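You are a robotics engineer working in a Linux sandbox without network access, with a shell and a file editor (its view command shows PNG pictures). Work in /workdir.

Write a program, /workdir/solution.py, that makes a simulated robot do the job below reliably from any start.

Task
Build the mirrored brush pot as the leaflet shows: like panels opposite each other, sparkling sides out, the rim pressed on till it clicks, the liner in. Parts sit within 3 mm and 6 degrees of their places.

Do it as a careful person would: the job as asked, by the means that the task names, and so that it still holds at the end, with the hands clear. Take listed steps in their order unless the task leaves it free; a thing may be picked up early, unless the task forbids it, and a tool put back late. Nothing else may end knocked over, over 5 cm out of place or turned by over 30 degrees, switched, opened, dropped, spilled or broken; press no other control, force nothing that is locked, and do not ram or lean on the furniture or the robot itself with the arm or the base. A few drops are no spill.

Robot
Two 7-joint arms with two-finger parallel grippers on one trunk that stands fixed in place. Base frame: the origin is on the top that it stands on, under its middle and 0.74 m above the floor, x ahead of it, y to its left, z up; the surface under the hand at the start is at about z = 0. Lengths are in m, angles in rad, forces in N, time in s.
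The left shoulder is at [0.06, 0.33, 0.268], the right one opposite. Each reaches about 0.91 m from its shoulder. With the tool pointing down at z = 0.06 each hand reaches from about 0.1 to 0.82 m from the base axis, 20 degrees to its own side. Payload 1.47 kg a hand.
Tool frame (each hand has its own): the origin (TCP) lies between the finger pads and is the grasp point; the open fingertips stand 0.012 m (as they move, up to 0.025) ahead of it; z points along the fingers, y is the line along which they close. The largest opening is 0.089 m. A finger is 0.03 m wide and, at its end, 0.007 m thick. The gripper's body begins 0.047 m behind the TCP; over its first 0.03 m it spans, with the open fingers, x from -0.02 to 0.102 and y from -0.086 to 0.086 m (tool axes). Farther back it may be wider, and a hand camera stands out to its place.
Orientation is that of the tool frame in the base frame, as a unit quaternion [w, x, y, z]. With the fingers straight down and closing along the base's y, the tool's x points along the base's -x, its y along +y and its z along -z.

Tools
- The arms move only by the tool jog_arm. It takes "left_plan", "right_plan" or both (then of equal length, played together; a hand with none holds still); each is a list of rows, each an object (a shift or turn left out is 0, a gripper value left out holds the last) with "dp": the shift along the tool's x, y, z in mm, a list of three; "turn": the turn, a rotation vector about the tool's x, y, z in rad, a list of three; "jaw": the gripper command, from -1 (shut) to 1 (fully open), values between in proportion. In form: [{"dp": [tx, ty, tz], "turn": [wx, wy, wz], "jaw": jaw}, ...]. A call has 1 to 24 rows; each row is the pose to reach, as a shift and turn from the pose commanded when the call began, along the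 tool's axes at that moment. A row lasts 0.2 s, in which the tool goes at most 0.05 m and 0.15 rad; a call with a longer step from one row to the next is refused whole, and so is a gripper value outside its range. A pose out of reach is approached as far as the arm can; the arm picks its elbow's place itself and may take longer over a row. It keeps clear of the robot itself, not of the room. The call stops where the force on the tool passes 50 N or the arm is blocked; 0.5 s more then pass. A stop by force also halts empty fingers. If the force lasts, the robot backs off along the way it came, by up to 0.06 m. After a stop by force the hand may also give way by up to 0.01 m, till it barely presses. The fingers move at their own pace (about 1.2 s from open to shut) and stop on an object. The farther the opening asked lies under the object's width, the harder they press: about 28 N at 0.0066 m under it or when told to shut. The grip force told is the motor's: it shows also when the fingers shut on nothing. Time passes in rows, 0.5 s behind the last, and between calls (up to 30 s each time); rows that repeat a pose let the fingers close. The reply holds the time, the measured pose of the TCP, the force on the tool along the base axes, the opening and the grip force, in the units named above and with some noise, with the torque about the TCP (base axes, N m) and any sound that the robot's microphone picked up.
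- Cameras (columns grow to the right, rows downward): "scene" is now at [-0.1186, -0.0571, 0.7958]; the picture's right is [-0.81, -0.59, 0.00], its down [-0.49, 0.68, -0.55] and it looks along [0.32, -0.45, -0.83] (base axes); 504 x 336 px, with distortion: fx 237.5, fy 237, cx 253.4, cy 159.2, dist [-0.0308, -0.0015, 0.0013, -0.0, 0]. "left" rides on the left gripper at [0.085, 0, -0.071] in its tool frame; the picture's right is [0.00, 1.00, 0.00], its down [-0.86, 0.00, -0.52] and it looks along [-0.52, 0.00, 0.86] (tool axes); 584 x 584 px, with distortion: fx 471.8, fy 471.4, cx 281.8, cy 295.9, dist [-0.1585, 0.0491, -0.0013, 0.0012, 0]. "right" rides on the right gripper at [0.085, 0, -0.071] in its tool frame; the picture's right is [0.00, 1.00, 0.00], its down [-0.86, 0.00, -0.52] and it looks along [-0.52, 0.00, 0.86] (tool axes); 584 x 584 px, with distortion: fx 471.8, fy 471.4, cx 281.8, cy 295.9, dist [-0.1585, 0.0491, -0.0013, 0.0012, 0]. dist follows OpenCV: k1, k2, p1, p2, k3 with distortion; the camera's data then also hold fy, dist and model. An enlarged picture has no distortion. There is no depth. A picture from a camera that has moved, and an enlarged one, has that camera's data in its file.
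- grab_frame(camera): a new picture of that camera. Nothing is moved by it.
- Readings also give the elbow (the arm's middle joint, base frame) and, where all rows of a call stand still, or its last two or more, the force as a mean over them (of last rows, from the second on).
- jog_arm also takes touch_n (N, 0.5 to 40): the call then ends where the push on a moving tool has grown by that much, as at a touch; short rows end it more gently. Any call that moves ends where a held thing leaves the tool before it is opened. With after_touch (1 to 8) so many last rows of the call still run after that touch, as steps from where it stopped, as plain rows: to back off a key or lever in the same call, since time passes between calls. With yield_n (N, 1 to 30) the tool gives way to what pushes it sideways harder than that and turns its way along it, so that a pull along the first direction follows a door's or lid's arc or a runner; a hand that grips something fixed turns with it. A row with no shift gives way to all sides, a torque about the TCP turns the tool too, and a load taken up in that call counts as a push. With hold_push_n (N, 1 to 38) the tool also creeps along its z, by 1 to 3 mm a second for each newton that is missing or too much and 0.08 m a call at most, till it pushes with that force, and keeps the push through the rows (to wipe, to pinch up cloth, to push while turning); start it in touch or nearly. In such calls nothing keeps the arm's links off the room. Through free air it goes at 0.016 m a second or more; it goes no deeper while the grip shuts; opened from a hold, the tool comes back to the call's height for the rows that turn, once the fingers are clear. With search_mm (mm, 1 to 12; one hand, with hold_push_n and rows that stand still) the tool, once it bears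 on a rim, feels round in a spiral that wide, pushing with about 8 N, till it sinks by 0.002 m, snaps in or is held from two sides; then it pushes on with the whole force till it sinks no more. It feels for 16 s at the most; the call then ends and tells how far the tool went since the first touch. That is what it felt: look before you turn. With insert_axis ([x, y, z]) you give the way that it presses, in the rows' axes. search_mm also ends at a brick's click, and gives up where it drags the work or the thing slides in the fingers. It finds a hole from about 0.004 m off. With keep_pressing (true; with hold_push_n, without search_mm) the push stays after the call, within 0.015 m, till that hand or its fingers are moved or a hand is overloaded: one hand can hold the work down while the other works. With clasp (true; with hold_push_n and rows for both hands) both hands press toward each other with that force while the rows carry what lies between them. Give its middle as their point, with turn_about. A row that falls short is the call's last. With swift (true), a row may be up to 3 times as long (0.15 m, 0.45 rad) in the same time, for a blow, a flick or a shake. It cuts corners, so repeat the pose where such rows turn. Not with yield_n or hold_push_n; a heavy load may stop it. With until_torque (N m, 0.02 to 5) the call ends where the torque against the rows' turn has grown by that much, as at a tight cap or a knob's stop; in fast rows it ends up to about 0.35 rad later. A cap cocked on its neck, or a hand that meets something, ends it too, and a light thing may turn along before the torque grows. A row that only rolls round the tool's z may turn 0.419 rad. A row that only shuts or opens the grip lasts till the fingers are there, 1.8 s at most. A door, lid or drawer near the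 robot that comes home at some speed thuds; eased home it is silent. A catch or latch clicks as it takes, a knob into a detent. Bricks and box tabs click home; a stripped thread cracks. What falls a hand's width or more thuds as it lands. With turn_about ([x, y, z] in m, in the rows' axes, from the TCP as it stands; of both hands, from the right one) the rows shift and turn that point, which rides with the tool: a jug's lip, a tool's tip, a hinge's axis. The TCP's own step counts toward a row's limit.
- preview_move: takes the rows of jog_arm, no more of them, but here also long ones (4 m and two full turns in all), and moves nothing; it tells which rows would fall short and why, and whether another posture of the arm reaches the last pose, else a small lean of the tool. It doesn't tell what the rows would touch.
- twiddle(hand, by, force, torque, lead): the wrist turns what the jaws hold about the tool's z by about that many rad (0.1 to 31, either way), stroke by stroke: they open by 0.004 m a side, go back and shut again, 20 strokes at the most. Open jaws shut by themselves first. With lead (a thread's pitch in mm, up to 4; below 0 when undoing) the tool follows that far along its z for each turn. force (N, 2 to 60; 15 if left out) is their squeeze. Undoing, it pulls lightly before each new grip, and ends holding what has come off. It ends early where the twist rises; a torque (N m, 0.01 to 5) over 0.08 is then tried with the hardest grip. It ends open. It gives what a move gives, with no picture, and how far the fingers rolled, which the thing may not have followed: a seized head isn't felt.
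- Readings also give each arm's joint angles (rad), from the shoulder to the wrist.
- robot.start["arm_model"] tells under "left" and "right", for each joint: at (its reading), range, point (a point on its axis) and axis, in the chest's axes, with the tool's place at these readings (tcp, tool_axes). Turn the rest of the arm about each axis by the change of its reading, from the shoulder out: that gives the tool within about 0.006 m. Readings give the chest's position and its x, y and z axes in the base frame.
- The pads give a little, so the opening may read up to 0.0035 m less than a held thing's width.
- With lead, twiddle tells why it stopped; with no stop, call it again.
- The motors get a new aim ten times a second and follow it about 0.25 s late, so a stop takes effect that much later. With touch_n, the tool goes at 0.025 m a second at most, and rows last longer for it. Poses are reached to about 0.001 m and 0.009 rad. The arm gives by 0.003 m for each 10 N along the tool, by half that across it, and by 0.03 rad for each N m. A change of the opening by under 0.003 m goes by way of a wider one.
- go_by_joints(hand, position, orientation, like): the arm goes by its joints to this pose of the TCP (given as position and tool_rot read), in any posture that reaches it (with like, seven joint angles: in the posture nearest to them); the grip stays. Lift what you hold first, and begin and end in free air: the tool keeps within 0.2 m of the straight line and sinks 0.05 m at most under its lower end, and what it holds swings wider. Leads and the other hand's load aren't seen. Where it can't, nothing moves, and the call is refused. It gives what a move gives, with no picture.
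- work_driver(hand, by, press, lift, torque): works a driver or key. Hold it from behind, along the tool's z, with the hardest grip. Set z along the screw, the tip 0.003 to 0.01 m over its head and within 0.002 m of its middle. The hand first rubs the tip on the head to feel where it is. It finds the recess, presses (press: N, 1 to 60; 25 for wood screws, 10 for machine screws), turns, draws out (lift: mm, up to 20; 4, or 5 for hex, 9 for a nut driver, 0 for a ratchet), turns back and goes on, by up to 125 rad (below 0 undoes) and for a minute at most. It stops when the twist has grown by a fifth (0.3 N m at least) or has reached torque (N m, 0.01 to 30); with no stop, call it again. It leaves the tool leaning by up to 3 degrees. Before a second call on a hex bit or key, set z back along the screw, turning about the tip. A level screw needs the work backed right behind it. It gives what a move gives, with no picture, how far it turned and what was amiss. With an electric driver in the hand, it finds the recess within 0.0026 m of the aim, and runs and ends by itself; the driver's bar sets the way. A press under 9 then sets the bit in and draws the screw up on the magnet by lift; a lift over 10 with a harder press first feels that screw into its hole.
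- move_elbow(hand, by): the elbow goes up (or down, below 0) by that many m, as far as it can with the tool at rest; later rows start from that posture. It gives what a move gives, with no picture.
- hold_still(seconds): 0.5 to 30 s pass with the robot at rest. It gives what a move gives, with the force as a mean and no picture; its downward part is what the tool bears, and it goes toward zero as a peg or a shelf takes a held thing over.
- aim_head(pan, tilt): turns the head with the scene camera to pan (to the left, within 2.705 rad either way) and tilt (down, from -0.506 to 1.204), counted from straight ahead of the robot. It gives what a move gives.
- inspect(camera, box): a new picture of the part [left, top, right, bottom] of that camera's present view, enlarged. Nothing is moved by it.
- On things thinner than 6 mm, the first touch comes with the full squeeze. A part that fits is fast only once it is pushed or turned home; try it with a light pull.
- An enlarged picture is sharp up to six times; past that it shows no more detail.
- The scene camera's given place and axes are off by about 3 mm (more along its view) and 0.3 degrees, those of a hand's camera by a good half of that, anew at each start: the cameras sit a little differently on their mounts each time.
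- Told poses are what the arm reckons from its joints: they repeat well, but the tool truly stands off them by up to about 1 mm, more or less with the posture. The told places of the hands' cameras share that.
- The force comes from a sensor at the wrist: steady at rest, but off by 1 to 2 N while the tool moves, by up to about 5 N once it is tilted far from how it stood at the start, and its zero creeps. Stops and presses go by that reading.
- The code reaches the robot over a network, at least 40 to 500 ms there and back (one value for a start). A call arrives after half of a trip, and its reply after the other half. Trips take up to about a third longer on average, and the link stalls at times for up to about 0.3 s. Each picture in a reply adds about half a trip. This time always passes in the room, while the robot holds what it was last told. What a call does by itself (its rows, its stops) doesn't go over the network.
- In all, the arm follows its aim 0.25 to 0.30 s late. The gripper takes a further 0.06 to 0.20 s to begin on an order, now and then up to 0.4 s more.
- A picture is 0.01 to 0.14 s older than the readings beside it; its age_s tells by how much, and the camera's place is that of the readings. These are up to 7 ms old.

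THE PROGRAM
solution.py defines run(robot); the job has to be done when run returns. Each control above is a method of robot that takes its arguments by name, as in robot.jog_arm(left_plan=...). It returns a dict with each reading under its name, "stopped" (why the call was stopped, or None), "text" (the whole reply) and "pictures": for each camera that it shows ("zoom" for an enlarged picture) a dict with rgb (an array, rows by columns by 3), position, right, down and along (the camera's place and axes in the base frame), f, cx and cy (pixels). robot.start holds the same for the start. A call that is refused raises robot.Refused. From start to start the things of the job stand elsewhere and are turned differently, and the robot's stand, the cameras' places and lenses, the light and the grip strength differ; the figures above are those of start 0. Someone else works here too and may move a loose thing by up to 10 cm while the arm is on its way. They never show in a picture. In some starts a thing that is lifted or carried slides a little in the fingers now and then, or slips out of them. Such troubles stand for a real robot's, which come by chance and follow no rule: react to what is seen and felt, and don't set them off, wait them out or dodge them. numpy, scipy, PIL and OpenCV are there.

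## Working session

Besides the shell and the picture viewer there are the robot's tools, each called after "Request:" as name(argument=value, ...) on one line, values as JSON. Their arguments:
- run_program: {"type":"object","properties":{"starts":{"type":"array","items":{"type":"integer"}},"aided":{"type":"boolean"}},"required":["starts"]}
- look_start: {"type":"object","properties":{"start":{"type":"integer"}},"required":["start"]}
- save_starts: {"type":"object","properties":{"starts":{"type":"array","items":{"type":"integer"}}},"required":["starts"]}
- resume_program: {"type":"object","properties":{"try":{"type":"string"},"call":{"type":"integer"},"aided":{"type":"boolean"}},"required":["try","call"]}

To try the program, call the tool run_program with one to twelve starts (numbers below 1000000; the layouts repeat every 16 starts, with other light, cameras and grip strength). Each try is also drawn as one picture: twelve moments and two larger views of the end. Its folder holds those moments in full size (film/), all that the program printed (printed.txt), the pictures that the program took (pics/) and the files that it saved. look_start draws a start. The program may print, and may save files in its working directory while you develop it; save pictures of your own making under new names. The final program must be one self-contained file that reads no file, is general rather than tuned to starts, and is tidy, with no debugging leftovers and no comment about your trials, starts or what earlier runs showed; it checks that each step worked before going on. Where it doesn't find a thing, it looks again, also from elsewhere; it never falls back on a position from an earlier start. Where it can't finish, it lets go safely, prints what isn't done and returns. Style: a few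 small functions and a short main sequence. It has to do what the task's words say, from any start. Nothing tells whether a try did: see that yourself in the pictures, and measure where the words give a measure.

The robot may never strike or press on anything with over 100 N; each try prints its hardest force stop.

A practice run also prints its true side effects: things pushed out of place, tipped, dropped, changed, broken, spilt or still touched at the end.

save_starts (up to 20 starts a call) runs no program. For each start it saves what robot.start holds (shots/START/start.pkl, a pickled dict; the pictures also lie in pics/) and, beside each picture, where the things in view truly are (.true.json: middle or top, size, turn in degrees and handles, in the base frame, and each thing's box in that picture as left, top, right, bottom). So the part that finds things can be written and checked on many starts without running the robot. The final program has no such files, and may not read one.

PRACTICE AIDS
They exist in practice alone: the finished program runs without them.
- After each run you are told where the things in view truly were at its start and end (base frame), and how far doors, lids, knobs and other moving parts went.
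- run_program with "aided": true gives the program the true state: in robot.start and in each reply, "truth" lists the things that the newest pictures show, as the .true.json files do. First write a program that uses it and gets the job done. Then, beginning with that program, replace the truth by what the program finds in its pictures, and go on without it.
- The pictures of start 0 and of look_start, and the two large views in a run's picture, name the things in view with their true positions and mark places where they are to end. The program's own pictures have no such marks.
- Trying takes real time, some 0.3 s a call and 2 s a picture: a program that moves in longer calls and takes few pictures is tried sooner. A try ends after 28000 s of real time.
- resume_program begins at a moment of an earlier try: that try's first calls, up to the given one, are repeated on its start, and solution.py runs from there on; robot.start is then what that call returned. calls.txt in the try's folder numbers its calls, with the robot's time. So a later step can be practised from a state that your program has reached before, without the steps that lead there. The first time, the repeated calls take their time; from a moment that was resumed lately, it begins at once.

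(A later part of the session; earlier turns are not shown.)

```bash
cd /workdir && cat src/d_bench.py src/e_handle.py
```

```text
# ---------------------------------------------------------------- the parts

def grips(count, *places):
    """Tool poses in a part's frame, upright and leaning, in count turns about the part."""
    return [raised(grip, 0.009 * lean) for place in places for lean in (0, 0.18, 0.35)
            for grip in turned(downward(*place, lean=lean), count)]


# stand: what it waits in; spots: its places on the foot; depth: how far it goes in; width: where it is gripped
Kind = namedtuple('Kind', 'name shape stand spots depth grips width')
SIDES = turned(pose(0, -0.036, 0.024), 4)
POSTS = Kind('post', POST, POST_BLOCK, turned(pose(-0.036, -0.036, 0.024), 4), 0.011, grips(4, (0, 0, 0.106)), 0.016)
MIRRORS = Kind('mirror panel', PANEL, PANEL_BLOCK, SIDES[0::2], 0.121, grips(2, (0, 0, 0.1)), 0.004)
GLITTERS = MIRRORS._replace(name='glitter panel', spots=SIDES[1::2])
RIMS = Kind('rim', RIM, RIM, turned(pose(z=0.134), 4), 0.011, grips(4, (0, -0.0375, 0.027), (0, 0.0375, 0.027)), 0.019)
LINERS = Kind('liner', LINER, LINER, turned(pose(z=0.024), 4), 0.124, grips(12, (0, 0, 0.136)), 0.054)
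UNSORTED = {POST_BLOCK: [(copy(POSTS), pose(0.029 * i, 0.029 * j, 0.024)) for i, j in SIGNS],
            PANEL_BLOCK: [(copy(MIRRORS), pose(0.047 * i, 0.026 * j, 0.01)) for i, j in SIGNS],
            POST: [(copy(POSTS), pose())], PANEL: [(copy(MIRRORS), pose())]}  # a lone part is its own stand
STANDS = {FOOT: 'stone', PANEL_BLOCK: 'wood', POST_BLOCK: 'wood', RIM: 'gold', LINER: 'teal'}
SEEN = 0.4


def shows(picture, shape, T, reach=3):
    """How clearly the edges of a shape show at about that pose."""
    pixels, normals, _ = picture.outline(shape, T)
    return picture.nearest_edges(pixels, normals, reach)[1].mean() if len(pixels) > 40 else 0.


def wall_in(picture):
    """The y at which the table meets the wall on the right."""
    return next((y for y in np.arange(-0.7, -0.97, -0.004) if shows(picture, SKIRTING, pose(y=y)) > 0.5), -0.97)


def sparkle(picture, panel):
    """How speckled the upper half of a panel looks, and its colour."""
    x, z = np.meshgrid(np.arange(-24, 24, 0.5), np.arange(55, 95, 0.5))
    patch = lookup(picture.rgb, picture.project(apply(panel, np.stack([x, 0 * x, z], -1) * MM)))
    light = np.log(patch.mean(2) + 8)
    grain = cv2.GaussianBlur(light, (0, 0), 1.2) - cv2.GaussianBlur(light, (0, 0), 4)
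    return np.median(np.abs(grain)), np.median(colour_ratios(patch), (0, 1))


def post_at(place, views):
    """The post that stands at a place, if any, with its grooves toward x and y."""
    ways = [place @ turn for turn in turned(pose(), 4)]
    faces = np.array([max(shows(picture, GROOVE, stand @ way) for picture, stand in views) for way in ways])
    pairs = faces + np.roll(faces, -1)
    _log('grooves', faces * 100)
    return [(POSTS, ways[pairs.argmax()])] if pairs.max() > 0.7 else []


def panel_at(place, views, grey):
    """The panel that stands at a place, if any, with its dull side toward y."""
    grains, tints = zip(*[sparkle(picture, stand @ place) for picture, stand in views])
    front = np.argmax(grains)
    kind = GLITTERS if has_colour(tints[front] - grey, 'gold') else MIRRORS
    _log('sparkle', np.array(grains) * 1000, (tints[front] - grey) * 100)
    return [(kind, place @ pose(yaw=np.pi * front))] if max(grains) > max(0.015, 1.5 * min(grains)) else []


# ---------------------------------------------------------------- finding things

class Bench:
    """Where the things stand, and which parts are in the blocks and on the foot."""

    def __init__(self, robot):
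        self.arm, self.helper = Arm(robot, 'right'), Arm(robot, 'left')
        self.arm.other, self.helper.other = self.helper, self.arm
        self.where, self.last_seen, self.strays = {}, {}, set()
        self.grey, self.clutter = None, np.empty((0, 3))  # the table's colour, and points of unknown things
        self.parts = {FOOT: [], RIM: [(RIMS, pose())], LINER: [(LINERS, pose())], **UNSORTED}

    def contents(self, stand):
        return [(kind.shape, T) for kind, T in self.parts[stand] if kind.shape is not stand]

    def whole(self, stand):
        return joined([(stand, pose())] + self.contents(stand))

    def things(self, without=None):
        stands = [(self.whole(stand), T) for stand, T in self.where.items() if stand is not without]
        return stands + [(hand(round(self.helper.opening, 3)), self.helper.tool)]

    def obstacles(self, without=None):
        shape = joined(self.things(without))
        shape.points = np.vstack([shape.points, self.clutter])
        return shape

    def stock(self, stand, kind):
        return [T for other, T in self.parts[stand] if other is kind and stand in self.where]

    def forget(self, stand):
        self.where.pop(stand, None)
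        self.parts[stand] = UNSORTED.get(stand, self.parts[stand])

    def take_out(self, stand, place):
        if self.contents(stand):
            self.parts[stand] = [(kind, T) for kind, T in self.parts[stand] if T is not place]
        else:
            self.forget(stand)
            self.strays.discard(stand)

    def view(self, frames, distance):
        """Brings the camera to look at a frame's origin down its z: the first frame that suits the arm."""
        tools = [max(T @ self.arm.looking_down(distance), key=self.arm.ease) for T in frames]
        self.arm.travel(self.arm.roomy(max(tools, key=lambda T: min(self.arm.ease(T), 0.015))), WIDE_OPEN)

    def view_aslant(self, point, heading):
        frames = [pose(*point, heading + aside, slant) for slant in (0.5, 0.35) for aside in (0, 0.3, -0.3)]
        self.view(frames, 0.35 - point[2] / 4)

    def look_round(self, point, distance, slant, span):
        """Five pictures of what lies within span of a point: from above, and from a little to each side."""
        arm, pictures = self.arm, []
        nods = [pose(0, 0, 0, 0, *tilt) for tilt in ((0, 0), (slant, 0), (0, slant), (-slant, 0), (0, -slant))]
        tours = [pose(*point) @ aside @ nods @ T
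                 for aside in [pose()] + turned(pose(pitch=0.25), 8) for T in arm.looking_down(distance)]
        for T in max(tours, key=lambda tour: min(0.01, *map(arm.ease, tour))):
            with suppress(NoWay):
                arm.travel(arm.roomy(T), WIDE_OPEN, 0 if pictures else TRAVEL_HEIGHT)
            pictures.append(arm.look(point + span * np.c_[circle(1), np.zeros(48)]).behind(self.things()))
        return pictures

    def locate(self, stand, tilt=0):
        """Measures a thing anew from where the hand is, and gives the picture. It may have tilted by some degrees."""
        guess, slack = self.where[stand], LEVEL + leeway(roll=tilt, pitch=tilt)
        span = leeway(12, 12, 5, yaw=7) if stand in STANDS else leeway(6, 6, 6)
        picture = self.arm.look(apply(guess, self.whole(stand).points))
        view = picture.behind(self.things(without=stand) + placed(self.arm.tool, self.arm.load))
        T, score = fit(stand, guess, view.behind(placed(guess, self.contents(stand))), span, slack)
        if stand is FOOT:
            with_parts = fit(self.whole(FOOT), guess, view, span, slack)
            T, score = with_parts if with_parts[1] > min(score - 0.2, 0.55) else (T, score)
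        expected = stand not in STANDS or stand is FOOT and self.parts[FOOT] and norm((T - guess)[:3, 3]) < 3 * MM
        if score < (SEEN / 2 if expected else SEEN):
            self.forget(stand)
            raise Trouble('the %s is not where it was' % stand.name)
        self.where[stand] = self.last_seen[stand] = T
        return picture

    def confirm(self, stand, guess):
        """Has a close look at where a thing seems to stand."""
        self.view([raised(guess, stand.top)], 0.42 - stand.top)
        self.where[stand] = guess
        with suppress(Trouble):
            picture = self.locate(stand)
            if stand is FOOT:
                turns = self.where[FOOT] @ turned(pose(), 4)
                self.where[FOOT] = best_fit(self.whole(FOOT), turns, picture, leeway(2, 2, 2), LEVEL)[0]

    def sweep(self, radius, height, shift):
        """Pictures from round the arm's column."""
        arm, pictures = self.arm, []
        for bearing in np.radians([-80, -35, 10, 55]):
            arm.travel(arm.roomy(arm.from_polar(bearing + shift, radius, height, 0, -0.45)), WIDE_OPEN)
            pictures.append(arm.look())
        if self.grey is None:
            arm.wall, self.grey = wall_in(pictures[0]), np.median([colour_ratios(p.rgb) for p in pictures], (0, 1, 2))
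        return pictures

    def survey(self, wanted):
        """Looks for the wanted things where they were last, then all over the table, from other places again."""
        def missing():
            return [stand for stand in wanted if stand not in self.where]

        for stand in missing():
            if stand in self.last_seen:
                self.confirm(stand, self.last_seen[stand])
        for place in (0.3, 0.42, 0), (0.36, 0.48, -0.35), (0.25, 0.42, 0.35):
            pictures = self.sweep(*place) if missing() else []
            for stand in missing():
                least = 0.4 if stand is FOOT and self.parts[FOOT] else 0.6  # its walls hide much of the foot
                for score, guess in candidates(stand, STANDS[stand], pictures):
                    free = all(norm((guess - T)[:3, 3]) > 0.07 for T in (self.arm.base, *self.where.values()))
                    if score > least and free and stand not in self.where:
                        self.confirm(stand, guess)

    def find(self, stand):
        self.survey([stand])
        if stand not in self.where:
            raise (Lost if stand is FOOT else Trouble)('the %s was not found' % stand.name)
        return self.where[stand]

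    def calibrate(self):
        """Finds how the camera truly sits on the hand, from three views of the foot."""
        arm, turns, places = self.arm, [], []
        bearing, radius = arm.polar(self.find(FOOT))
        for twist in 1.7, 0, -1.7:
            arm.travel(arm.from_polar(bearing, max(radius, 0.17), 0.22, twist), height=0.22)
            turns.append(np.c_[-self.locate(FOOT).camera[:3, :3], np.eye(3)[:, :2]])
            places.append(self.where[FOOT][:3, 3])
        arm.mount_error = pose(*np.linalg.lstsq(np.vstack(turns), np.hstack(places), rcond=None)[0][:3])

    def take_stock(self, stand):
        """Looks from two opposite sides which posts or panels a stand holds, and which way they face."""
        self.parts[stand], views, posts = UNSORTED[stand], [], stand in (POST, POST_BLOCK)
        heading, bearing = yaw_of(self.where[stand]) - QUARTER, self.arm.polar(self.where[stand])[0]
        if posts:
            heading = min(heading + np.array([-0.5, 0.5]) * QUARTER, key=lambda angle: abs(np.cos(angle - bearing)))
        for side in heading, heading + np.pi:
            self.view_aslant(apply(self.where[stand], (0, 0, 0.075)), side)
            views.append((self.locate(stand, 0 if stand in STANDS else 3), self.where[stand]))
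        self.parts[stand] = [part for _, place in UNSORTED[stand]
                             for part in (post_at(place, views) if posts else panel_at(place, views, self.grey))]

    def ease(self, stand, grasps):
        """How well each of the tool poses in a thing's frame suits the arm and keeps clear of the other things."""
        others = cKDTree(self.obstacles(without=stand).points)
        tools = [self.where[stand] @ grasp for grasp in grasps]
        gaps = [(others.query(apply(T, HAND[:, :3]))[0] - HAND[:, 3]).min() for T in tools]
        return [self.arm.ease(T) + min(gap - 0.015, 0) for T, gap in zip(tools, gaps)]


# ---------------------------------------------------------------- handling the parts

UPRIGHT = 0.025  # the lean of a post that still counts as none


def choose(bench, kind, stand):
    """Which part to take next, by which grip, and to which spot, so that the arm can reach the others too."""
    places = bench.stock(stand, kind)
    spots = [spot for spot in kind.spots if not any(spot is T for _, T in bench.parts[FOOT])]
    taking = np.array([bench.ease(stand, place @ kind.grips) for place in places])
    setting = np.array([bench.ease(FOOT, spot @ kind.grips) for spot in spots])
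    both = taking[:, None] + setting
    pairs = zip(*linear_sum_assignment(both.max(2), maximize=True))
    i, j = max(pairs, key=lambda pair: bench.arm.polar(bench.where[FOOT] @ spots[pair[1]])[1])
    return places[i], kind.grips[both[i, j].argmax()], spots[j]


def take_hold(bench, stand, grasp, width, spare=0.018):
    """Grips a part. The grasp is the tool's pose in the frame of the thing that the part stands in."""
    bench.arm.travel(drawn_back(bench.find(stand) @ grasp, 0.07), width + spare)
    bench.locate(stand)
    bench.arm.close_on(settled(bench.where[stand]) @ grasp, width)


def hold_on_foot(bench, spot, choice, width, spare=0.018):
    """Grips the part at a spot of the foot by the handiest of a choice of grips, and gives that grip."""
    grip = choice[np.argmax(bench.ease(FOOT, spot @ choice))]
    take_hold(bench, FOOT, spot @ grip, width, spare)
    return grip


def measure_load(arm):
    """The pose of the held part in the tool's frame, seen anew since it may have slid or swung."""
    (shape, held), load = arm.load[0], joined(arm.load)
    picture = arm.look(apply(arm.tool, load.points))
    between_fingers = search(load, arm.tool, picture, leeway(y=2, roll=0.6))
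    slides = [raised(between_fingers, -slid) for slid in (0, 0.008, 0.016, 0.024)]
    T, score = best_fit(load, slides, picture, leeway(2, 0, 5), HELD)
    swung, swung_score = best_fit(load, [T, between_fingers], picture, leeway(3, 0, 3, pitch=10), HELD)
    if swung_score > score + 0.04:
        T, score = swung, swung_score
    if score > 0.75 * SEEN:
        arm.load = [(shape, inv(arm.tool) @ T @ held)]
    return arm.load[0][1]


def clicked(arm):
    """Whether the rim has been heard to snap on, and not to come off again."""
    return [sound for sound in arm.sounds if sound in ('snap', 'pop')][-1:] == ['snap']


def insert(bench, kind, spot):
    """Lines the held part up over its spot and lowers it until it sits."""
    arm = bench.arm
    short = 0.011 if kind is LINERS else 0  # the rim is in the way of the fingers
    for x, y in (0, 0), (0, 0), (1.3, 0), (-1.3, 0), (0, 1.3), (0, -1.3):
        grip = inv(arm.load[0][1])
        arm.travel(raised(bench.find(FOOT) @ spot @ grip, kind.depth + 0.03), height=grip[2, 3] + 0.215)
        held = measure_load(arm)
        with suppress(Trouble):
            bench.locate(FOOT)
        if FOOT in bench.where:
            seat = settled(bench.where[FOOT]) @ spot @ pose(x * MM, y * MM) @ inv(held)
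            arm.move(raised(seat, kind.depth + 0.004))
            heights = np.arange(kind.depth + 0.003, short - 0.006, -0.0015)
            arm.jog([raised(seat, height) for k, height in enumerate(heights)
                     if k < 13 or k % 30 == 0 or height < short + 0.006], touch_n=7)
            if clicked(arm) if kind is RIMS else arm.tool[2, 3] - seat[2, 3] < short + min(kind.depth / 2, 0.02):
                return
            arm.move(raised(seat, kind.depth + 0.015), 0.01)
    raise Trouble('it does not go in')


def sits(bench, stand, kind, place):
    """Whether a part is seen at its place in a stand, from where the hand is."""
    bench.locate(stand)
    T = bench.where[stand] @ place
    picture = bench.arm.look(apply(T, kind.shape.points)).behind(bench.things())
    found, score = fit(kind.shape, T, picture, leeway(1, 1, 6, roll=2), leeway(1, 1, 1, 0.5, 0.5, 2))
    return score > SEEN and (np.abs(apply(found - T, kind.shape.middle)) < (3 * MM, 3 * MM, 5 * MM)).all()


def sits_after_all(bench, stand, kind, place):
    """Whether a part is seen at its place in a stand, from one side or the other."""
    for side in -QUARTER, QUARTER:
        T = bench.find(stand) @ place
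        bench.view_aslant(apply(T, kind.shape.middle), yaw_of(T) + side)
        if sits(bench, stand, kind, place):
            return True
    return False


def worst_lean(bench):
    """How far the most crooked post on the foot leans, and its spot turned so that it leans along y."""
    picture, leans = bench.locate(FOOT), [(0, None)]
    for spot in bench.stock(FOOT, POSTS):
        T, others = bench.where[FOOT] @ spot, [part for part in bench.contents(FOOT) if part[1] is not spot]
        found, score = fit(POST, T, picture.behind(placed(bench.where[FOOT], others)), leeway(roll=6, pitch=6), LEVEL)
        if score > SEEN:
            leans += zip(np.abs(inv(T) @ found)[:2, 2], (spot @ pose(yaw=QUARTER), spot))
    return max(leans, key=lambda entry: entry[0])


def straighten(bench):
    """Sets posts that lean in their sockets upright by their tenons. Tells whether all stand upright."""
    if clicked(bench.arm) or bench.stock(FOOT, RIMS):
        return True
    for _ in range(4):
        lean, spot = worst_lean(bench)
        if lean < UPRIGHT:
            return True
        hold_on_foot(bench, spot, grips(2, (0, 0, 0.138)), 0.008, 0.028)
        bench.arm.let_go()
    return worst_lean(bench)[0] < 2 * UPRIGHT


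def liner_offset(bench):
    """How far the liner's mouth stands off the middle of the rim."""
    picture = bench.locate(FOOT)
    liner, rim = bench.where[FOOT] @ [LINERS.spots[0], RIMS.spots[0]]
    centred = fit(RIM, rim, picture.behind([(LINER, liner)]), leeway(2, 2, 2), LEVEL)[0] @ inv(rim) @ liner
    found, score = fit(LINER_MOUTH, centred, picture, leeway(2, 2), LEVEL / 100)
    return (inv(centred) @ found)[:2, 3] * (score > SEEN)


def centre_liner(bench):
    """Lifts and shifts the liner bit by bit, until it stands by itself without leaning on the rim."""
    arm = bench.arm
    for _ in range(8):
        offset = liner_offset(bench)
        if max(abs(offset)) < 0.75 * MM:
            return
        hold_on_foot(bench, pose(*offset), turned(downward(z=0.173), 12), LINERS.width)
        end = pose(*bench.where[FOOT][:2, :2] @ offset * -1.3) @ arm.aim
        arm.jog([raised(T, 2 * MM) for T in (arm.aim, arm.aim, end, end)] + [end])
        arm.let_go()


def make_room(bench):
    """Tows the foot by a post away from the arm's column, if it is too near for the hand to get all round it."""
    arm, foot = bench.arm, settled(bench.find(FOOT))
    outward = foot[:3, 3] - arm.base[:3, 3]
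    if norm(outward) > 0.17:
        return
    way = max(((foot @ turn)[:3, 0] for turn in turned(pose(), 4)), key=lambda axis: axis @ outward)
    spot = bench.stock(FOOT, POSTS)[0]
    choice = [grip for grip in POSTS.grips if abs((foot @ spot @ grip)[:3, 1] @ way) > 0.9]
    hold_on_foot(bench, spot, choice, POSTS.width)
    length = min((0.18 - norm(outward)) * norm(outward) / (way @ outward), 0.04)
    start = raised(arm.aim, 0.0015)
    arm.move(start)
    arm.move(pose(*way * (length + 0.005)) @ start, 0.003, touch_n=20)
    arm.move(pose(*way * -0.002) @ arm.aim)
    bench.where[FOOT] = pose(*(arm.tool - start)[:2, 3]) @ foot
    arm.move(raised(arm.aim, -0.0015))
    arm.let_go()
    hold_on_foot(bench, spot, choice, POSTS.width)  # sets the post upright again
    arm.let_go()
```

```bash
cd /workdir && cat src/b_vision.py; cat final.sh mk.sh lg.sh; cat dev/res.py dev/x3.py dev/trace.py
```

```text
# ---------------------------------------------------------------- pictures

COLOURS = {  # bounds on log(red / green) and log(green / blue), with the table as grey
    'stone': ((-0.12, -0.2), (0.03, -0.03)), 'wood': ((0.12, 0.1), (0.32, 0.36)),
    'gold': ((-0.1, 0.37), (0.6, 3)), 'teal': ((-3, -0.3), (-0.3, 0.2))}


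def colour_ratios(rgb):
    return -np.diff(np.log(cv2.GaussianBlur(rgb.astype(np.float32), (0, 0), 1.5) + 8), axis=2)


def has_colour(ratios, colour):
    low, high = COLOURS[colour]
    return ((ratios > low) & (ratios < high)).all(-1)


def edge_field(rgb, blur=1.):
    """Per pixel a vector: its length tells how surely an edge is there, its angle is twice that of its normal."""
    smooth = cv2.GaussianBlur(np.log(rgb.astype(np.float32) + 40), (0, 0), blur)
    gx, gy = (cv2.Sobel(smooth, -1, *order, scale=1 / 8) for order in ((1, 0), (0, 1)))
    energy = (gx * gx + gy * gy).sum(2, keepdims=True)
    noise = max(np.median(energy[energy > 0]), np.float32(5e-6))
    return np.stack([(gx * gx - gy * gy).sum(2), 2 * (gx * gy).sum(2)], -1) / (energy + 8 * noise)


def doubled(normals):
    x, y = normals.T
    return np.c_[x * x - y * y, 2 * x * y]


def lookup(image, pixels):
    return cv2.remap(image, np.ascontiguousarray(pixels, np.float32), None, cv2.INTER_LINEAR)


def told_camera(data):
    T = np.eye(4)
    T[:3] = np.stack([data[key] for key in ('right', 'down', 'along', 'position')], 1)
    return from_vector(to_vector(T))


def project(lens, camera, points):
    x, y, depth = np.moveaxis(apply(inv(camera), points), -1, 0)
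    x, y = (np.clip(c / np.maximum(depth, MM), -1.5, 1.5) for c in (x, y))
    k1, k2, p1, p2, k3 = lens.get('dist', np.zeros(5))
    r2 = x * x + y * y
    k = 1 + r2 * (k1 + r2 * (k2 + r2 * k3))
    x, y = x * k + 2 * p1 * x * y + p2 * (r2 + 2 * x * x), y * k + 2 * p2 * x * y + p1 * (r2 + 2 * y * y)
    return np.stack([lens['f'] * x + lens['cx'], lens.get('fy', lens['f']) * y + lens['cy']], -1)


class Picture:
    """A picture with its camera's pose and the (shape, pose) pairs that may stand in its view."""

    def __init__(self, data, camera, in_view=()):
        self.data, self.rgb, self.camera, self.in_view = data, data['rgb'], camera, list(in_view)
        self.field = edge_field(self.rgb)
        self.smooth = cv2.GaussianBlur(self.rgb.astype(np.float32), (0, 0), 1.)

    def behind(self, things):
        """The same picture, with more things that may stand in its view."""
        picture = copy(self)
        picture.in_view = self.in_view + things
        return picture

    def project(self, points):
        return project(self.data, self.camera, points)

    def covers(self, pixels):
        return ((pixels > 4) & (pixels < np.array(self.rgb.shape[1::-1]) - 5)).all(-1)

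    def sees(self, points, things):
        seen = self.covers(self.project(points))
        for shape, T in things:
            seen[seen] = ~shape.hides(apply(inv(T), self.camera[:3, 3]), apply(inv(T), points[seen]))
        return seen

    def outline(self, shape, T):
        """A thing's visible edge points: their pixels, their normals, and how they move as the thing is moved."""
        seen = self.sees(apply(T, shape.points), [(shape, T)] + self.in_view)
        points = shape.points[seen]
        pixels = self.project(apply(T, points))
        way = self.project(apply(T, points + 0.1 * MM * shape.ways[seen])) - pixels
        motion = [self.project(apply(T @ from_vector(nudge), points)) - pixels for nudge in 1e-5 * np.eye(6)]
        return pixels, way[:, ::-1] * (1, -1) / (norm(way)[:, None] + 1e-12), np.stack(motion, -1) / 1e-5

    def nearest_edges(self, pixels, normals, reach):
        """How far along each normal the strongest edge lies, in pixels, and how well it runs the right way."""
        steps = np.arange(-reach - 1, reach + 1.1, 0.5)
        profile = lookup(self.smooth, pixels[:, None] + steps[:, None] * normals[:, None])
        slope = norm(profile[:, 2:] - profile[:, :-2])
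        peak = slope[:, 1:-1].argmax(1)
        a, b, c = (slope[np.arange(len(peak)), peak + k] for k in range(3))
        offset = steps[peak + 2] + np.clip(0.25 * (c - a) / np.maximum(2 * b - a - c, 1e-6), -0.5, 0.5)
        agreement = (lookup(self.field, (pixels + offset[:, None] * normals)[None])[0] * doubled(normals)).sum(1)
        return offset, agreement.clip(0) * (b >= np.maximum(a, c))


class Pictures(Picture):
    """Several pictures that count as one."""

    def __init__(self, pictures):
        self.pictures = pictures
        self.field, self.smooth = np.vstack([p.field for p in pictures]), np.vstack([p.smooth for p in pictures])

    def outline(self, shape, T):
        pixels, normals, motion = zip(*[picture.outline(shape, T) for picture in self.pictures])
        tops = np.cumsum([0] + [len(picture.rgb) for picture in self.pictures])
        return np.vstack([p + (0, top) for p, top in zip(pixels, tops)]), np.vstack(normals), np.vstack(motion)


def candidates(shape, colour, pictures):
    """Likely poses of a thing that stands on the table, best first, by the outline and colour of its top."""
    step = 2.5 * MM
    x, y = np.meshgrid(np.arange(-0.16, 0.64, step), np.arange(-1.06, 0.26, step))
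    evidence, views = 0, 0
    for picture in pictures:
        plane = np.stack([x, y, np.full_like(x, shape.top)], -1)
        seen = picture.sees(plane.reshape(-1, 3), picture.in_view).reshape(*x.shape, 1)
        ratios, pixels = colour_ratios(picture.rgb), picture.project(plane)
        tinted = has_colour(lookup(ratios - np.median(ratios, (0, 1)), pixels), colour)
        evidence += np.dstack([edge_field(lookup(picture.smooth, pixels), 0.6), tinted]) * seen
        views += seen
    evidence = (evidence / np.maximum(views, 1.2)).astype(np.float32)
    half = int(norm(shape.points[:, :2]).max() / step) + 2
    yaws = np.arange(0, shape.period, np.radians(3))
    scores = [cv2.matchTemplate(evidence, stencil(shape, yaw, half, step), cv2.TM_CCORR) for yaw in yaws]
    best, turn, found = np.max(scores, 0), np.argmax(scores, 0), []
    for _ in range(5):
        _, score, _, (i, j) = cv2.minMaxLoc(best)
        found.append((score, pose(x[0, i + half], y[j + half, 0], 0, yaws[turn[j, i]])))
        cv2.circle(best, (i, j), 16, -1, -1)
    return found


def stencil(shape, yaw, half, step):
    """What a thing's top looks like in plan: two layers for its edges and one for its area."""
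    layers = np.zeros((2 * half + 1, 2 * half + 1, 3), np.float32)
    on_top = shape.points[:, 2] > shape.top - 0.01 * MM
    cells = np.round(apply(pose(yaw=yaw), shape.points[on_top])[:, :2] / step).astype(int) + half
    layers[cells[:, 1], cells[:, 0], :2] = -doubled(apply(pose(yaw=yaw), shape.ways[on_top])[:, :2])
    layers /= len(np.unique(cells, axis=0))
    below = np.array([(i, j, -1) for j, i in product(range(-half, half + 1), repeat=2)]) * step
    area = shape.hides(np.array([0, 0, 99.]), apply(pose(yaw=-yaw), below)).reshape(layers.shape[:2])
    layers[..., 2] = 0.6 * area / area.sum()
    return layers


def search(shape, T, picture, span):
    """The pose within span (shifts and turns in the thing's frame) whose edges agree best with the picture."""
    axes = np.diag(span)[span > 0]
    for _ in range(8):
        pixels, normals, motion = (a[::len(a) // 400 + 1] for a in picture.outline(shape, T))
        if len(pixels) < 10 or not len(axes):
            break
        share, travel, mix = np.linalg.svd(np.einsum('ni,nik->nk', normals, motion) @ axes.T, full_matrices=False)
        axes, travel, step = mix @ axes, 0.6 * travel * np.abs(share).max(0), 0.7
        while np.prod(2 * np.round(travel / step) + 1) > 12000:
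            step *= 1.15
        counts = np.round(travel / step).astype(int)
        moves = np.array(list(product(*[np.arange(-n, n + 1) / max(n, 1) for n in counts]))) @ axes
        places = pixels + np.einsum('nik,mk->mni', motion, moves, optimize=True)
        field = cv2.GaussianBlur(picture.field, (0, 0), step / 2)
        T = T @ from_vector(moves[np.argmax(lookup(field, places).reshape(len(moves), -1) @ doubled(normals).ravel())])
        axes = axes * np.minimum(3 / np.maximum(counts, 1), 0.8)[:, None]
        if step < 1:
            break
    return T


def stand_alone(pixels, normals):
    """Which edge points have no second edge so near that the two blur into one."""
    gaps = pixels[:, None] - pixels
    across = np.abs(np.einsum('mni,mi->mn', gaps, normals))
    return ~((norm(gaps) < 6) & (across > 0.6) & (across < 3.5) & (np.abs(normals @ normals.T) > 0.95)).any(1)


def fit(shape, guess, picture, span, slack):
    """A thing's pose and how well its edges are seen there (0 to 1).

    It is searched for within span of the guess; in the ways not searched it may stray by about slack.
    """
    T, spread, score = search(shape, guess, picture, span), np.maximum(span, slack), 0.
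    for reach in (3, 2, 1.5, 1.5, 1):
        pixels, normals, motion = (a[::len(a) // 900 + 1] for a in picture.outline(shape, T))
        if len(pixels) < 10:
            return T, 0.
        offset, agreement = picture.nearest_edges(pixels, normals, reach)
        trust = np.where(stand_alone(pixels, normals), TRUST, TRUST / 10) / len(pixels)
        weight = trust * agreement ** 2 / (1 + (3 * offset / reach) ** 2)
        J = np.einsum('ni,nik->nk', normals, motion)
        change = np.linalg.solve(J.T * weight @ J + np.diag(spread ** -2.),
                                 J.T * weight @ offset - to_vector(inv(guess) @ T) / spread ** 2)
        T, score = T @ from_vector(change), agreement.mean()
    return T, score


def leeway(x=0., y=0., z=0., roll=0., pitch=0., yaw=0.):
    """Shifts in mm and turns in degrees as a vector."""
    return np.r_[np.array([x, y, z]) * MM, np.radians([roll, pitch, yaw])]


TRUST = 30
HELD = leeway(1, 1, 1, 0.3, 0.2, 0.5)
LEVEL = leeway(0.3, 0.3, 0.7, 0.15, 0.15, 0.3)
ROUGH = leeway(3, 3, 3, 4, 4, 10)


def best_fit(shape, guesses, picture, span, slack):
    return max((fit(shape, guess, picture, span, slack) for guess in guesses), key=lambda result: result[1])


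# ---------------------------------------------------------------- things that lie anyhow

def triangulate(pictures, details, edges, window):
    """The points in space that the first picture's edge pixels stand for, by where the details of all agree."""
    first, heights, (rows, columns) = pictures[0], np.arange(-0.006, 0.19, 0.0012), np.nonzero(edges)
    details, size = [np.uint8(128 + 127 * np.tanh(detail)) for detail in details], edges.shape[::-1]

    def rays(pixels):
        slopes = (pixels - (first.data['cx'], first.data['cy'])) / first.data['f']
        ways = np.c_[slopes, np.ones(len(pixels))] @ first.camera[:3, :3].T
        return first.camera[:3, 3] + (heights - first.camera[2, 3])[:, None, None] * ways / ways[:, 2:]

    def mismatch(detail):
        return cv2.blur(cv2.absdiff(detail, details[0]), (window, window))[rows, columns].sum(1)

    corners = np.float32((rectangle(0.6, 0.6) + 0.5) * size)
    costs = [[mismatch(cv2.warpPerspective(detail, cv2.findHomography(picture.project(plane), corners)[0], size))
              for picture, detail in zip(pictures[1:], details[1:])] for plane in rays(corners)]
    cost = (np.float32(costs) / mismatch(np.full_like(details[0], 128)).clip(1)).clip(0, 1).mean(1)
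    best = cost.argmin(0)
    rival = np.where(np.abs(heights[:, None] - heights[best]) > 0.008, cost, 1).min(0)
    sure = cost.min(0) < np.minimum(0.6, rival - 0.1)
    return rays(np.c_[columns, rows][sure])[best[sure], np.arange(sure.sum())]


def edge_cloud(pictures):
    """The edges that several pictures show, as points in space: matched by their shading, and by their run."""
    lights = [np.log(picture.smooth + 40) - np.log(39) for picture in pictures]
    edges = [cv2.Canny(np.uint8(120 * light), 12, 24) > 0 for light in lights]
    shading = [8 * (light - cv2.GaussianBlur(light, (0, 0), 2.5)) for light in lights]
    runs = [3 * cv2.GaussianBlur(picture.field * mask[..., None], (0, 0), 1.) for picture, mask in zip(pictures, edges)]
    return np.vstack([triangulate(pictures, shading, edges[0], 5), triangulate(pictures, runs, edges[0], 7)])


def without_leaflet(cloud):
    """The cloud without its one large sloping plane, if it has any."""
    a, b, c = cloud[np.random.default_rng(0).integers(len(cloud), size=(3, 500))]
    normals = np.cross(b - a, c - a)
    normals /= norm(normals)[:, None] + 1e-12
    on_plane = (np.abs(cloud @ normals.T - (a * normals).sum(1)) < 7 * MM) & (abs(abs(normals[:, 2]) - 0.55) < 0.3)
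    leaflet = on_plane[:, on_plane.sum(0).argmax()]
    return cloud[~leaflet] if leaflet.sum() > 400 and norm(cloud[leaflet].std(0)) > 0.055 else cloud


def snuggle(shape, T, cloud):
    """Draws a shape from a rough pose onto a cloud of edge points. Gives the pose and how well it fits there."""
    own = cKDTree(shape.points)
    for reach in np.geomspace(0.03, 0.003, 14):
        near = apply(inv(T), cloud.data[cloud.query_ball_point(apply(T, shape.middle), 0.085)])
        (gaps, theirs), (offs, mine) = cloud.query(apply(T, shape.points)), own.query(near)
        a, b = np.vstack([shape.points, shape.points[mine]]), np.vstack([apply(inv(T), cloud.data[theirs]), near])
        weight = np.hstack([(1 + (d / reach) ** 2) ** -2 / (len(d) + 1) for d in (gaps, offs)])
        here, there = np.average(a, 0, weight), np.average(b, 0, weight)
        turn = Rotation.align_vectors(b - there + (a - here) / 100, a - here, weight)[0].as_rotvec()
        T = T @ from_vector(np.r_[here + 1.5 * (there - here), 1.5 * turn]) @ pose(*-here)
    beside = abs(shape.distance(near) - 8 * MM) < 4 * MM
    return T, min((gaps < 3 * MM).sum(), (offs < 3 * MM).sum()) - beside.sum()


def likely_poses(shape, cloud):
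    """The poses in which a shape fits a cloud of edge points best, at three different places."""
    cloud = without_leaflet(cloud) if len(cloud) > 400 else cloud
    if len(cloud) < 20:
        return []
    shape, tree, found = coarse(shape), cKDTree(cloud), []
    middles = thinned(np.array([cloud[near].mean(0) for near in tree.query_ball_point(cloud, 0.07)]), 0.03)
    starts = np.c_[np.resize(middles, (700, 3)), Rotation.random(700, random_state=0).as_rotvec()]
    tries = [snuggle(shape, from_vector(start) @ pose(*-shape.middle), tree) for start in starts]
    for T, score in sorted(tries, key=lambda result: -result[1]):
        if score > 10 and all(norm(apply(T - other, shape.middle)) > 0.02 for other in found):
            found.append(T)
    return found[:3]
#!/bin/bash
# final.sh: build the clean solution.py
cd /workdir; cat src/[a-z]_*.py | grep -v '_log(' > solution.py; python3 -c "import solution" && wc -l solution.py; rm -rf __pycache__
#!/bin/bash
# mk.sh [dev files...]: build solution.py
cd /workdir; cat src/[a-z]_*.py "$@" > solution.py; python3 -c "import ast;ast.parse(open('solution.py').read())" && python3 -c "import solution" && wc -l solution.py; rm -rf __pycache__
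#!/bin/bash
# lg.sh run pattern [tail]
cd /workdir; grep -E "$2" runs/${1/_/_start}/log.txt | sed -E 's/ pic[0-9]+//; s/ [0-9.]+s$//; s/row [0-9]+ \(right hand\): //; s/the force on the tool changed.{0,14}/TOUCH /; s/  */ /g; s/\[ /[/g; s/ \]/]/g; s/-0\. /0 /g; s/\. / /g; s/\.\]/]/g' | cut -c1-230 | tail -${3:-200}


def _state(robot, F=None, label=''):
    T = robot.grab_frame(camera='scene')['truth']
    f = [t for t in T if 'foot' in t['name']]
    F = pose(*f[0]['centre'][:2], 0, np.radians(f[0]['yaw'])) if F is None else F
    out = []
    for t in T:
        c = apply(inv(F), t['centre'])
        if norm(c[:2]) < 0.065 and 'foot' not in t['name']:
            g = np.round(c[:2] / .036)
            out.append('%s%d%d %s t%s' % (t['name'].split()[-1][:2], *g, np.round((c[:2] - g * .036) * 1000).astype(int), t['tilt']))
    print(label, ' | '.join(out))
    return F, T


def _bench(robot):
    """a bench from the truth"""
    bench = Bench(robot); F, T = _state(robot); bench.grey = np.median(colour_ratios(bench.arm.lens['rgb']), (0, 1))
    for t in T:
        P = pose(*t['centre'][:2], 0, np.radians(t['yaw'])); c = apply(inv(F), t['centre'])
        kind = {'grooved post': POSTS, 'crushed mirror panel': MIRRORS, 'glitter panel': GLITTERS, 'square pot rim': RIMS, 'teal pot liner': LINERS}.get(t['name'])
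        stand = {'stone pot foot': FOOT, 'post block': POST_BLOCK, 'panel block': PANEL_BLOCK, 'square pot rim': RIM, 'teal pot liner': LINER}.get(t['name'])
        if kind and norm(c[:2]) < 0.065 and t['tilt'] < 8:
            spots = SIDES if kind.shape is PANEL else kind.spots
            bench.parts[FOOT].append((kind, min(spots, key=lambda S: norm(S[:2, 3] - c[:2]))))
        elif stand and t['tilt'] < 3: bench.where[stand] = bench.last_seen[stand] = P
    return bench


def _run(robot):
    bench = _bench(robot); arm = bench.arm; arm.lost_at = pose(0.158, -0.48); arm.wall = -.95
    bench.where[POST_BLOCK] = pose(.061, -.469, 0, np.radians(-73)); bench.parts[POST_BLOCK] = []
    e = Errand(bench, MIRRORS); bench.strays.add(PANEL)
    e.tried = True; pursue("panel", e.retrieve, e.regroup)


# ================================================================ DEV TRACE
import pickle as _pk, sys as _sys, time as _time, traceback as _tb
np.set_printoptions(precision=1, suppress=True, linewidth=250)
_LOG = open('log.txt', 'w'); _FITS = []; _Q = []; _S = dict(n=0, truth=[], all={})
def _log(*a): print(*a, file=_LOG, flush=True)
_print = print
def _wrap(a, p): return (a + p / 2) % p - p / 2
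def _md(v): return np.r_[v[:3] * 1000, np.degrees(v[3:])]
def _who():
    f = _sys._getframe(2); o = []
    while f and len(o) < 3:
        n = f.f_code.co_name
        if not n.startswith(('_', '<')) and n not in ('jog', 'look', 'fit', 'call', 'best_fit'): o.append(n)
        f = f.f_back
    return '<'.join(o[:2])
class _Robot:
    def __init__(s, r): s._r = r; s.start = r.start; s.Refused = r.Refused; s._see(r.start)
    def _see(s, r):
        _S['last'] = (_S['truth'] + _S.get('last', []))[:150]; _S['truth'] = r.get('truth') or []
        for t in _S['truth']:
            if t['name'] in ('stone pot foot', 'post block', 'panel block', 'square pot rim', 'teal pot liner'):
                o = _S['all'].get(t['name'])
                if o and (norm(np.subtract(o['centre'], t['centre'])) > 0.003) and t['centre'][2] < 0.07:
                    _log('   ## TRUTH moved', t['name'], o['centre'], o['yaw'], '->', t['centre'], t['yaw'], t['tilt'])
                _S['all'][t['name']] = t
    def __getattr__(s, name):
        fn = getattr(s._r, name)
        def call(**kw):
            r = fn(**kw); _S['n'] += 1
            if r.get('pictures'):
                s._see(r)
                for p in r['pictures'].values(): p['n'] = _S['n']; p['truth'] = _S['truth']
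            elif 'right_position' in r:
                ex = ' '.join('%s=%s' % (k[:22], str(v)[:150]) for k, v in r.items() if k == 'heard' or 'reach' in k or not k.startswith(('left', 'right', 'chest', 'head', 'text', 'pictures', 'truth', 'stop', 'clock')))
                h = 'left_' if 'left_plan' in kw or kw.get('hand') == 'left' else 'right_'
                _log(_S['n'], 't%.0f' % r['clock'] + ' LEFT' * (h == 'left_'), _who(), np.array(r[h + 'position']) * 1000, 'F', np.array(r[h + 'force']), 'o%.1f g%.0f e%.0f q7 %.2f' % (r[h + 'opening'] * 1000, r[h + 'gripper_force'], r[h + 'elbow'][2] * 1000, r[h + 'joint angles'][6]), (r['stopped'] or '')[11:72], ex)
            if 'right_elbow' in r: _Q.append(np.r_[_S['n'], r['right_position'], r['right_tool_rot'], r['right_elbow'], r['right_joint angles']])
            return r
        return call
_NAMES = {'foot': 'foot', 'post block': 'post block', 'panel block': 'panel block', 'post': 'grooved', 'panel': 'r panel', 'rim': 'rim', 'liner': 'liner'}
_fit = fit
def fit(shape, guess, picture, span, slack):
    t0 = _time.process_time(); T, score = _fit(shape, guess, picture, span, slack)
    return (T, score) if _S.get('quiet') else _note(shape, guess, picture, span, slack, T, score, t0)
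_best = best_fit
def best_fit(shape, guesses, picture, span, slack):
    t0 = _time.process_time(); _S['quiet'] = 1; T, score = _best(shape, guesses, picture, span, slack); _S['quiet'] = 0
    return _note(shape, guesses[0], picture, span, slack, T, score, t0)
_anyhow = fit_anyhow
def fit_anyhow(shape, guess, pictures):
    t0 = _time.process_time(); _S['quiet'] = 1; T, score = _anyhow(shape, guess, pictures); _S['quiet'] = 0
    return _note(shape, guess, Pictures(pictures[1:]), ROUGH, ROUGH, T, score, t0)
def _note(shape, guess, picture, span, slack, T, score, t0):
    many = getattr(picture, 'pictures', [picture]); picture = many[0]
    first, inner = getattr(shape, '_things', [(shape, np.eye(4))])[0]
    mid = np.array([0, 0, {'post': .055, 'rim': .009}.get(first.name, first.top / 2)]); P = T @ inner; c = apply(P, mid); err = ''
    ts = [t for t in picture.data.get('truth', []) if _NAMES.get(first.name, '?') in t['name']]
    if ts:
        t = min(ts, key=lambda t: norm(t['centre'] - c)); err = 'ERR %s yaw %.1f tilt %s/%.1f' % ((c - t['centre']) * 1000, np.degrees(_wrap(yaw_of(P) - np.radians(t['yaw']), 2 * np.pi if first.name in ('post', 'panel') else first.period)), t['tilt'], np.degrees(np.arccos(min(P[2, 2], 1))))
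        if _who().startswith('measure_load'): err += ' SLID %s' % (guess[:3, :3].T @ (t['centre'] - apply(guess @ inner, mid)) * 1000)
    _log('   fit#%d pic%s' % (len(_FITS), picture.data.get('n')), _who(), shape.name, '%.2f' % score, _md(to_vector(inv(guess) @ T)), err, '%.1fs' % (_time.process_time() - t0))
    flat = lambda things: [(s2.name, M @ M2) for s, M in things for s2, M2 in getattr(s, '_things', [(s, np.eye(4))])]
    _FITS.append(dict(who=_who(), shape=flat(getattr(shape, '_things', [(shape, np.eye(4))])), guess=guess, data={k: v for k, v in picture.data.items() if k != 'rgb'}, camera=picture.camera, in_view=flat(picture.in_view), span=span, slack=slack, more=[({k: v for k, v in p.data.items() if k not in ('rgb', 'truth')}, p.camera, flat(p.in_view)) for p in many[1:]], T=T, score=score))
    return T, score
_joined = joined
def joined(things):
    w = _joined(things); w._things = [(s2, T @ T2) for s, T in things for s2, T2 in getattr(s, '_things', [(s, np.eye(4))])]; return w
def print(*a, **k):
    _print(*a, **k)
    if 'file' not in k: _print('>>>>', *a, file=_LOG, flush=True)
def _verdict(robot):
    T = _S['truth'] + _S['last']; f = [t for t in T if 'foot' in t['name']]
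    if not f: return
    F = inv(pose(*f[0]['centre'][:2], 0, np.radians(f[0]['yaw']))); o = {}
    for t in T[::-1]:
        c = apply(F, t['centre'])
        if norm(c[:2]) < 0.06 and 'foot' not in t['name']:
            g = np.round(c[:2] / .036); z, y0 = {'post': (.079, 135), 'panel': (.078, 90), 'rim': (.143, 0), 'liner': (.092, 0)}[t['name'].split()[-1]]
            if t['tilt'] > 170 and y0: t = dict(t, tilt=180 - t['tilt'], yaw=t['yaw'] - (90 if y0 == 135 else 180))
            dy = _wrap(t['yaw'] - f[0]['yaw'] - np.degrees(np.arctan2(g[1], g[0])) - y0, 360 if y0 else 90 if z > .1 else .1)
            o[t['name'][:2], *g] = (norm(c - [*g * .036, z]) * 1000, max(abs(dy), t['tilt']))
    print('VERDICT', len(o), 'parts, worst mm/deg', np.max(list(o.values()), 0) if o else '')
_run = run
def run(robot):
    try: _run(_Robot(robot)); _verdict(robot)
    except Lost as e: print('LOST', e)
    except Exception: print(_tb.format_exc()[-700:])
    finally: _pk.dump(_FITS, open('fits.pkl', 'wb')); np.save('q.npy', _Q)
```

```bash
cd /workdir && grep -n "close_on\|picks\|>>>>\|loosen" runs/042_start58/log.txt | cut -c1-220 | head -40; cat dev/inject.py; cat dev/sub.py
```

```text
1:>>>>  po-1-1 [-1  0] t0 | po-11 [0 1] t0 | po1-1 [-1  0] t0 | po11 [0 0] t0
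28:picks -0.065 0.062 0.025 -11 [-1.04, 0.2, 0.02, 0.04]
29:loosen -0.065 -0.065 [ -0. -28.]
47:   fit#6 pic48 confirm<loosen foot 0.77 [ -0.   -0.    0.1   0.    0.  180. ] ERR [-1.2 -0.2  0.8] yaw 0.1 tilt 0/0.0 0.8s
80:picks -0.056 0.062 0.027 -10 [-1.04, 0.2, 0.02, 0.02]
87:>>>> panel: the fingers met something on their way
121:picks -0.058 0.062 0.007 -8 [-1.04, 0.2, 0.02, 0.06]
122:loosen -0.058 -0.027 [-11.3   6.5]
140:   fit#19 pic143 confirm<loosen foot 0.65 [ 0. -0. -0.  0. -0.  0.] ERR [-0.6  1.9  0.7] yaw 0.2 tilt 0/0.1 1.3s
173:picks -0.026 0.062 0.029 -6 [-1.18, 0.2, 0.02, 0.03]
180:>>>> panel: the fingers met something on their way
214:picks -0.045 0.062 0.015 -7 [-1.18, 0.2, 0.02, 0.03]
215:loosen -0.045 0.012 [ -6.5 -11.3]
232:   fit#32 pic238 confirm<loosen foot 0.62 [ -0.1   0.1  -0.1   0.    0.  -90. ] ERR [-0.9  1.6  0.2] yaw 0.2 tilt 0/0.1 1.5s
265:picks 0.011 0.062 0.029 -2 [-1.23, 0.21, 0.02, 0.03]
273:>>>> panel: stopped in row 1 (right hand): the force on the tool passed its limit at 50 N (the readings are from after the stop); the commanded pose is now the measured one
327:>>>> VERDICT 5 parts, worst mm/deg [0.9 1. ]

_travel = Arm.travel; _PLAN = {}
def _travel2(s, T, opening=None, height=TRAVEL_HEIGHT):
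    if 'rng' not in _PLAN and s.hand == 'right':
        _PLAN['rng'] = rng = np.random.default_rng(int(s.lens['rgb'].sum())); _PLAN['which'] = list(_WHICH(rng)); _PLAN['n'] = -1
    if s.load and _sys._getframe(1).f_code.co_name == 'insert' and _PLAN['n'] in _PLAN['which']:
        _PLAN['which'].remove(_PLAN['n']); u = _PLAN['rng'].uniform(-0.3, 1)
        if u < 0: s.move(raised(s.aim, (height - s.aim[2, 3]) * (1 + u / 0.3)))
        else:
            P = lambda T: np.r_[s.polar(T), height, twist_of(T, s.polar(T)[0])]; p = P(s.aim) * (1 - u) + P(T) * u; _travel(s, s.from_polar(*p), height=height)
        s.load = []; s.lost_at = s.tool; s.grip(s.opening + 0.008); s.grip(0)
        raise Trouble('INJECTED drop')
    _travel(s, T, opening, height)
Arm.travel = _travel2
_add = add
def add(bench, kind):
    _PLAN['n'] += 1; _add(bench, kind)
_WHICH = lambda rng: [rng.integers(4, 6), rng.integers(6, 8), 9]
def sub(f,a,b):
    f='/workdir/'+f; s=open(f).read(); assert s.count(a)==1,(f,a,s.count(a)); open(f,'w').write(s.replace(a,b))
```

```bash
cd /workdir && for f in runs/0{2,3,4}*/log.txt; do grep -A12 -E "^picks .* 0.062 " $f | grep -E "^picks|grip<close_on|>>>>" | sed "s#^#$(echo $f | cut -d/ -f2) #" | cut -c1-170; done | head -70
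```

```text
040_start58 picks -0.068 -0.066 [ -0. -28.] 0.062 0.015 -10 [-1.04, 0.2, 0.02, 0.04]
040_start58 >>>> panel: the fingers met something on their way
040_start58 picks -0.105 -0.070 [ -0. -28.] 0.062 0.026 -16 [-1.06, 0.21, 0.02, 0.02]
040_start58 picks -0.078 -0.094 [ 0. 13.] 0.062 0.023 -12 [-1.12, 0.24, 0.02, 0.01]
040_start58 >>>> panel: the fingers met something on their way
040_start58 picks -0.084 -0.097 [ 0. 13.] 0.062 0.003 -10 [-1.12, 0.24, 0.02, 0.03]
040_start58 >>>> panel: the fingers met something on their way
041_start58 picks -0.093 0.062 0.02 -14 [-1.04, 0.2, 0.02, 0.01]
041_start58 picks -0.067 0.062 0.026 -11 [-1.04, 0.2, 0.02, 0.04]
041_start58 >>>> panel: the fingers met something on their way
041_start58 picks -0.106 0.062 0.026 -16 [-1.06, 0.21, 0.02, 0.01]
041_start58 picks -0.090 0.062 0.0 -11 [-1.04, 0.2, 0.02, 0.04]
041_start58 >>>> panel: the fingers met something on their way
041_start58 picks -0.107 0.062 0.026 -16 [-1.06, 0.21, 0.02, 0.02]
041_start58 picks -0.116 0.062 0.026 -17 [-1.06, 0.21, 0.02, 0.03]
041_start58 >>>> panel: the fingers met something on their way
042_start58 picks -0.065 0.062 0.025 -11 [-1.04, 0.2, 0.02, 0.04]
042_start58 picks -0.056 0.062 0.027 -10 [-1.04, 0.2, 0.02, 0.02]
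042_start58 >>>> panel: the fingers met something on their way
042_start58 picks -0.058 0.062 0.007 -8 [-1.04, 0.2, 0.02, 0.06]
042_start58 picks -0.026 0.062 0.029 -6 [-1.18, 0.2, 0.02, 0.03]
042_start58 >>>> panel: the fingers met something on their way
042_start58 picks -0.045 0.062 0.015 -7 [-1.18, 0.2, 0.02, 0.03]
042_start58 picks 0.011 0.062 0.029 -2 [-1.23, 0.21, 0.02, 0.03]
042_start58 >>>> panel: stopped in row 1 (right hand): the force on the tool passed its limit at 50 N (the readings are from after the stop); the commanded pose is now th
```

```bash
cd /workdir && sed -n 258,280p runs/042_start58/log.txt | cut -c1-250; echo; grep -E "grip<close_on" runs/0[123]*/log.txt | grep -E " o(5[7-9]|6[0-9])\." | cut -c1-170 | head -30
```

```text
267 t1015 command<swing [ 162.  -575.9  212.2] F [-0.1 -0.1 -0.4] o88.9 g0 e565 q7 -2.33  
268 t1016 command<move [ 162.3 -576.   212.1] F [-0.1 -0.4 -0.4] o88.9 g0 e565 q7 -2.33  
270 t1017 command<swing [ 109.2 -520.   229.2] F [-0.3 -0.8 -0.2] o88.9 g0 e543 q7 -2.66  
271 t1018 command<move [ 109.4 -520.3  229.4] F [-0.3 -0.9 -0.2] o88.9 g0 e544 q7 -2.66  
273 t1020 command<swing [ 166.  -463.8  227.3] F [ 0.2 -1.  -0.4] o88.9 g0 e477 q7 -2.08  
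274 t1020 command<move [ 166.  -463.7  227.2] F [ 0.2 -1.  -0.2] o88.9 g0 e477 q7 -2.08  
   fit#38 pic266 fit_anyhow<find_stray panel 0.49 [ 0.2 -0.8 -1.2 -1.3 -0.5  2.7] ERR [-0.7 -0.3 -0.1] yaw 0.6 tilt 90/90.2 14.2s
picks 0.011 0.062 0.029 -2 [-1.23, 0.21, 0.02, 0.03]
276 t1038 command<move [ 166.1 -463.3  319.9] F [ 0.2 -0.6 -0.5] o88.9 g0 e487 q7 -2.04  
277 t1041 command<swing [ 124.7 -525.9  319.3] F [ 0.4 -0.8 -0.4] o88.9 g0 e477 q7 0.25  
278 t1042 command<grip [ 124.6 -526.   319.5] F [ 0.4 -1.2 -0.1] o74.2 g0 e477 q7 0.25  
279 t1044 command<move [ 124.6 -525.5  181.1] F [ 0.1 -1.  -0.1] o74.2 g0 e467 q7 0.24  
280 t1045 command<move [ 124.6 -526.   165.6] F [-0.1 -1.2 -0.1] o74.2 g0 e471 q7 0.24  
281 t1051 command<move [ 129.5 -525.8   21.3] F [ 0.1 -1.4 -0.1] o74.2 g0 e556 q7 -0.04  
282 t1053 command<grip [ 129.7 -529.7   28.8] F [-1.4 -1.4  3.6] o7.2 g1 e552 q7 -0.06 row 1 (right hand): the force on the tool passed its limit at 
>>>> panel: stopped in row 1 (right hand): the force on the tool passed its limit at 50 N (the readings are from after the stop); the commanded pose is now the measured one
== step panel regroup
283 t1056 command<free_hands [ 129.4 -528.3   29.6] F [ 0.2 -1.2  0. ] o0.0 g22 e551 q7 -0.06  
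284 t1058 LEFT command<free_hands [360.  329.9 380. ] F [0.  0.2 0.6] o88.9 g0 e542 q7 0.00  
285 t1059 command<grip [ 129.4 -528.2   29.5] F [ 0.1 -1.3 -0.2] o14.8 g0 e551 q7 -0.06  
286 t1061 command<move [ 126.2 -528.4   99.1] F [ 0.3 -1.1 -0.4] o14.8 g0 e494 q7 -0.02  
287 t1062 LEFT command<move [360.  329.9 380. ] F [ 0.1 -0.1  0.7] o88.9 g0 e542 q7 0.00  
== step panel fetch
```

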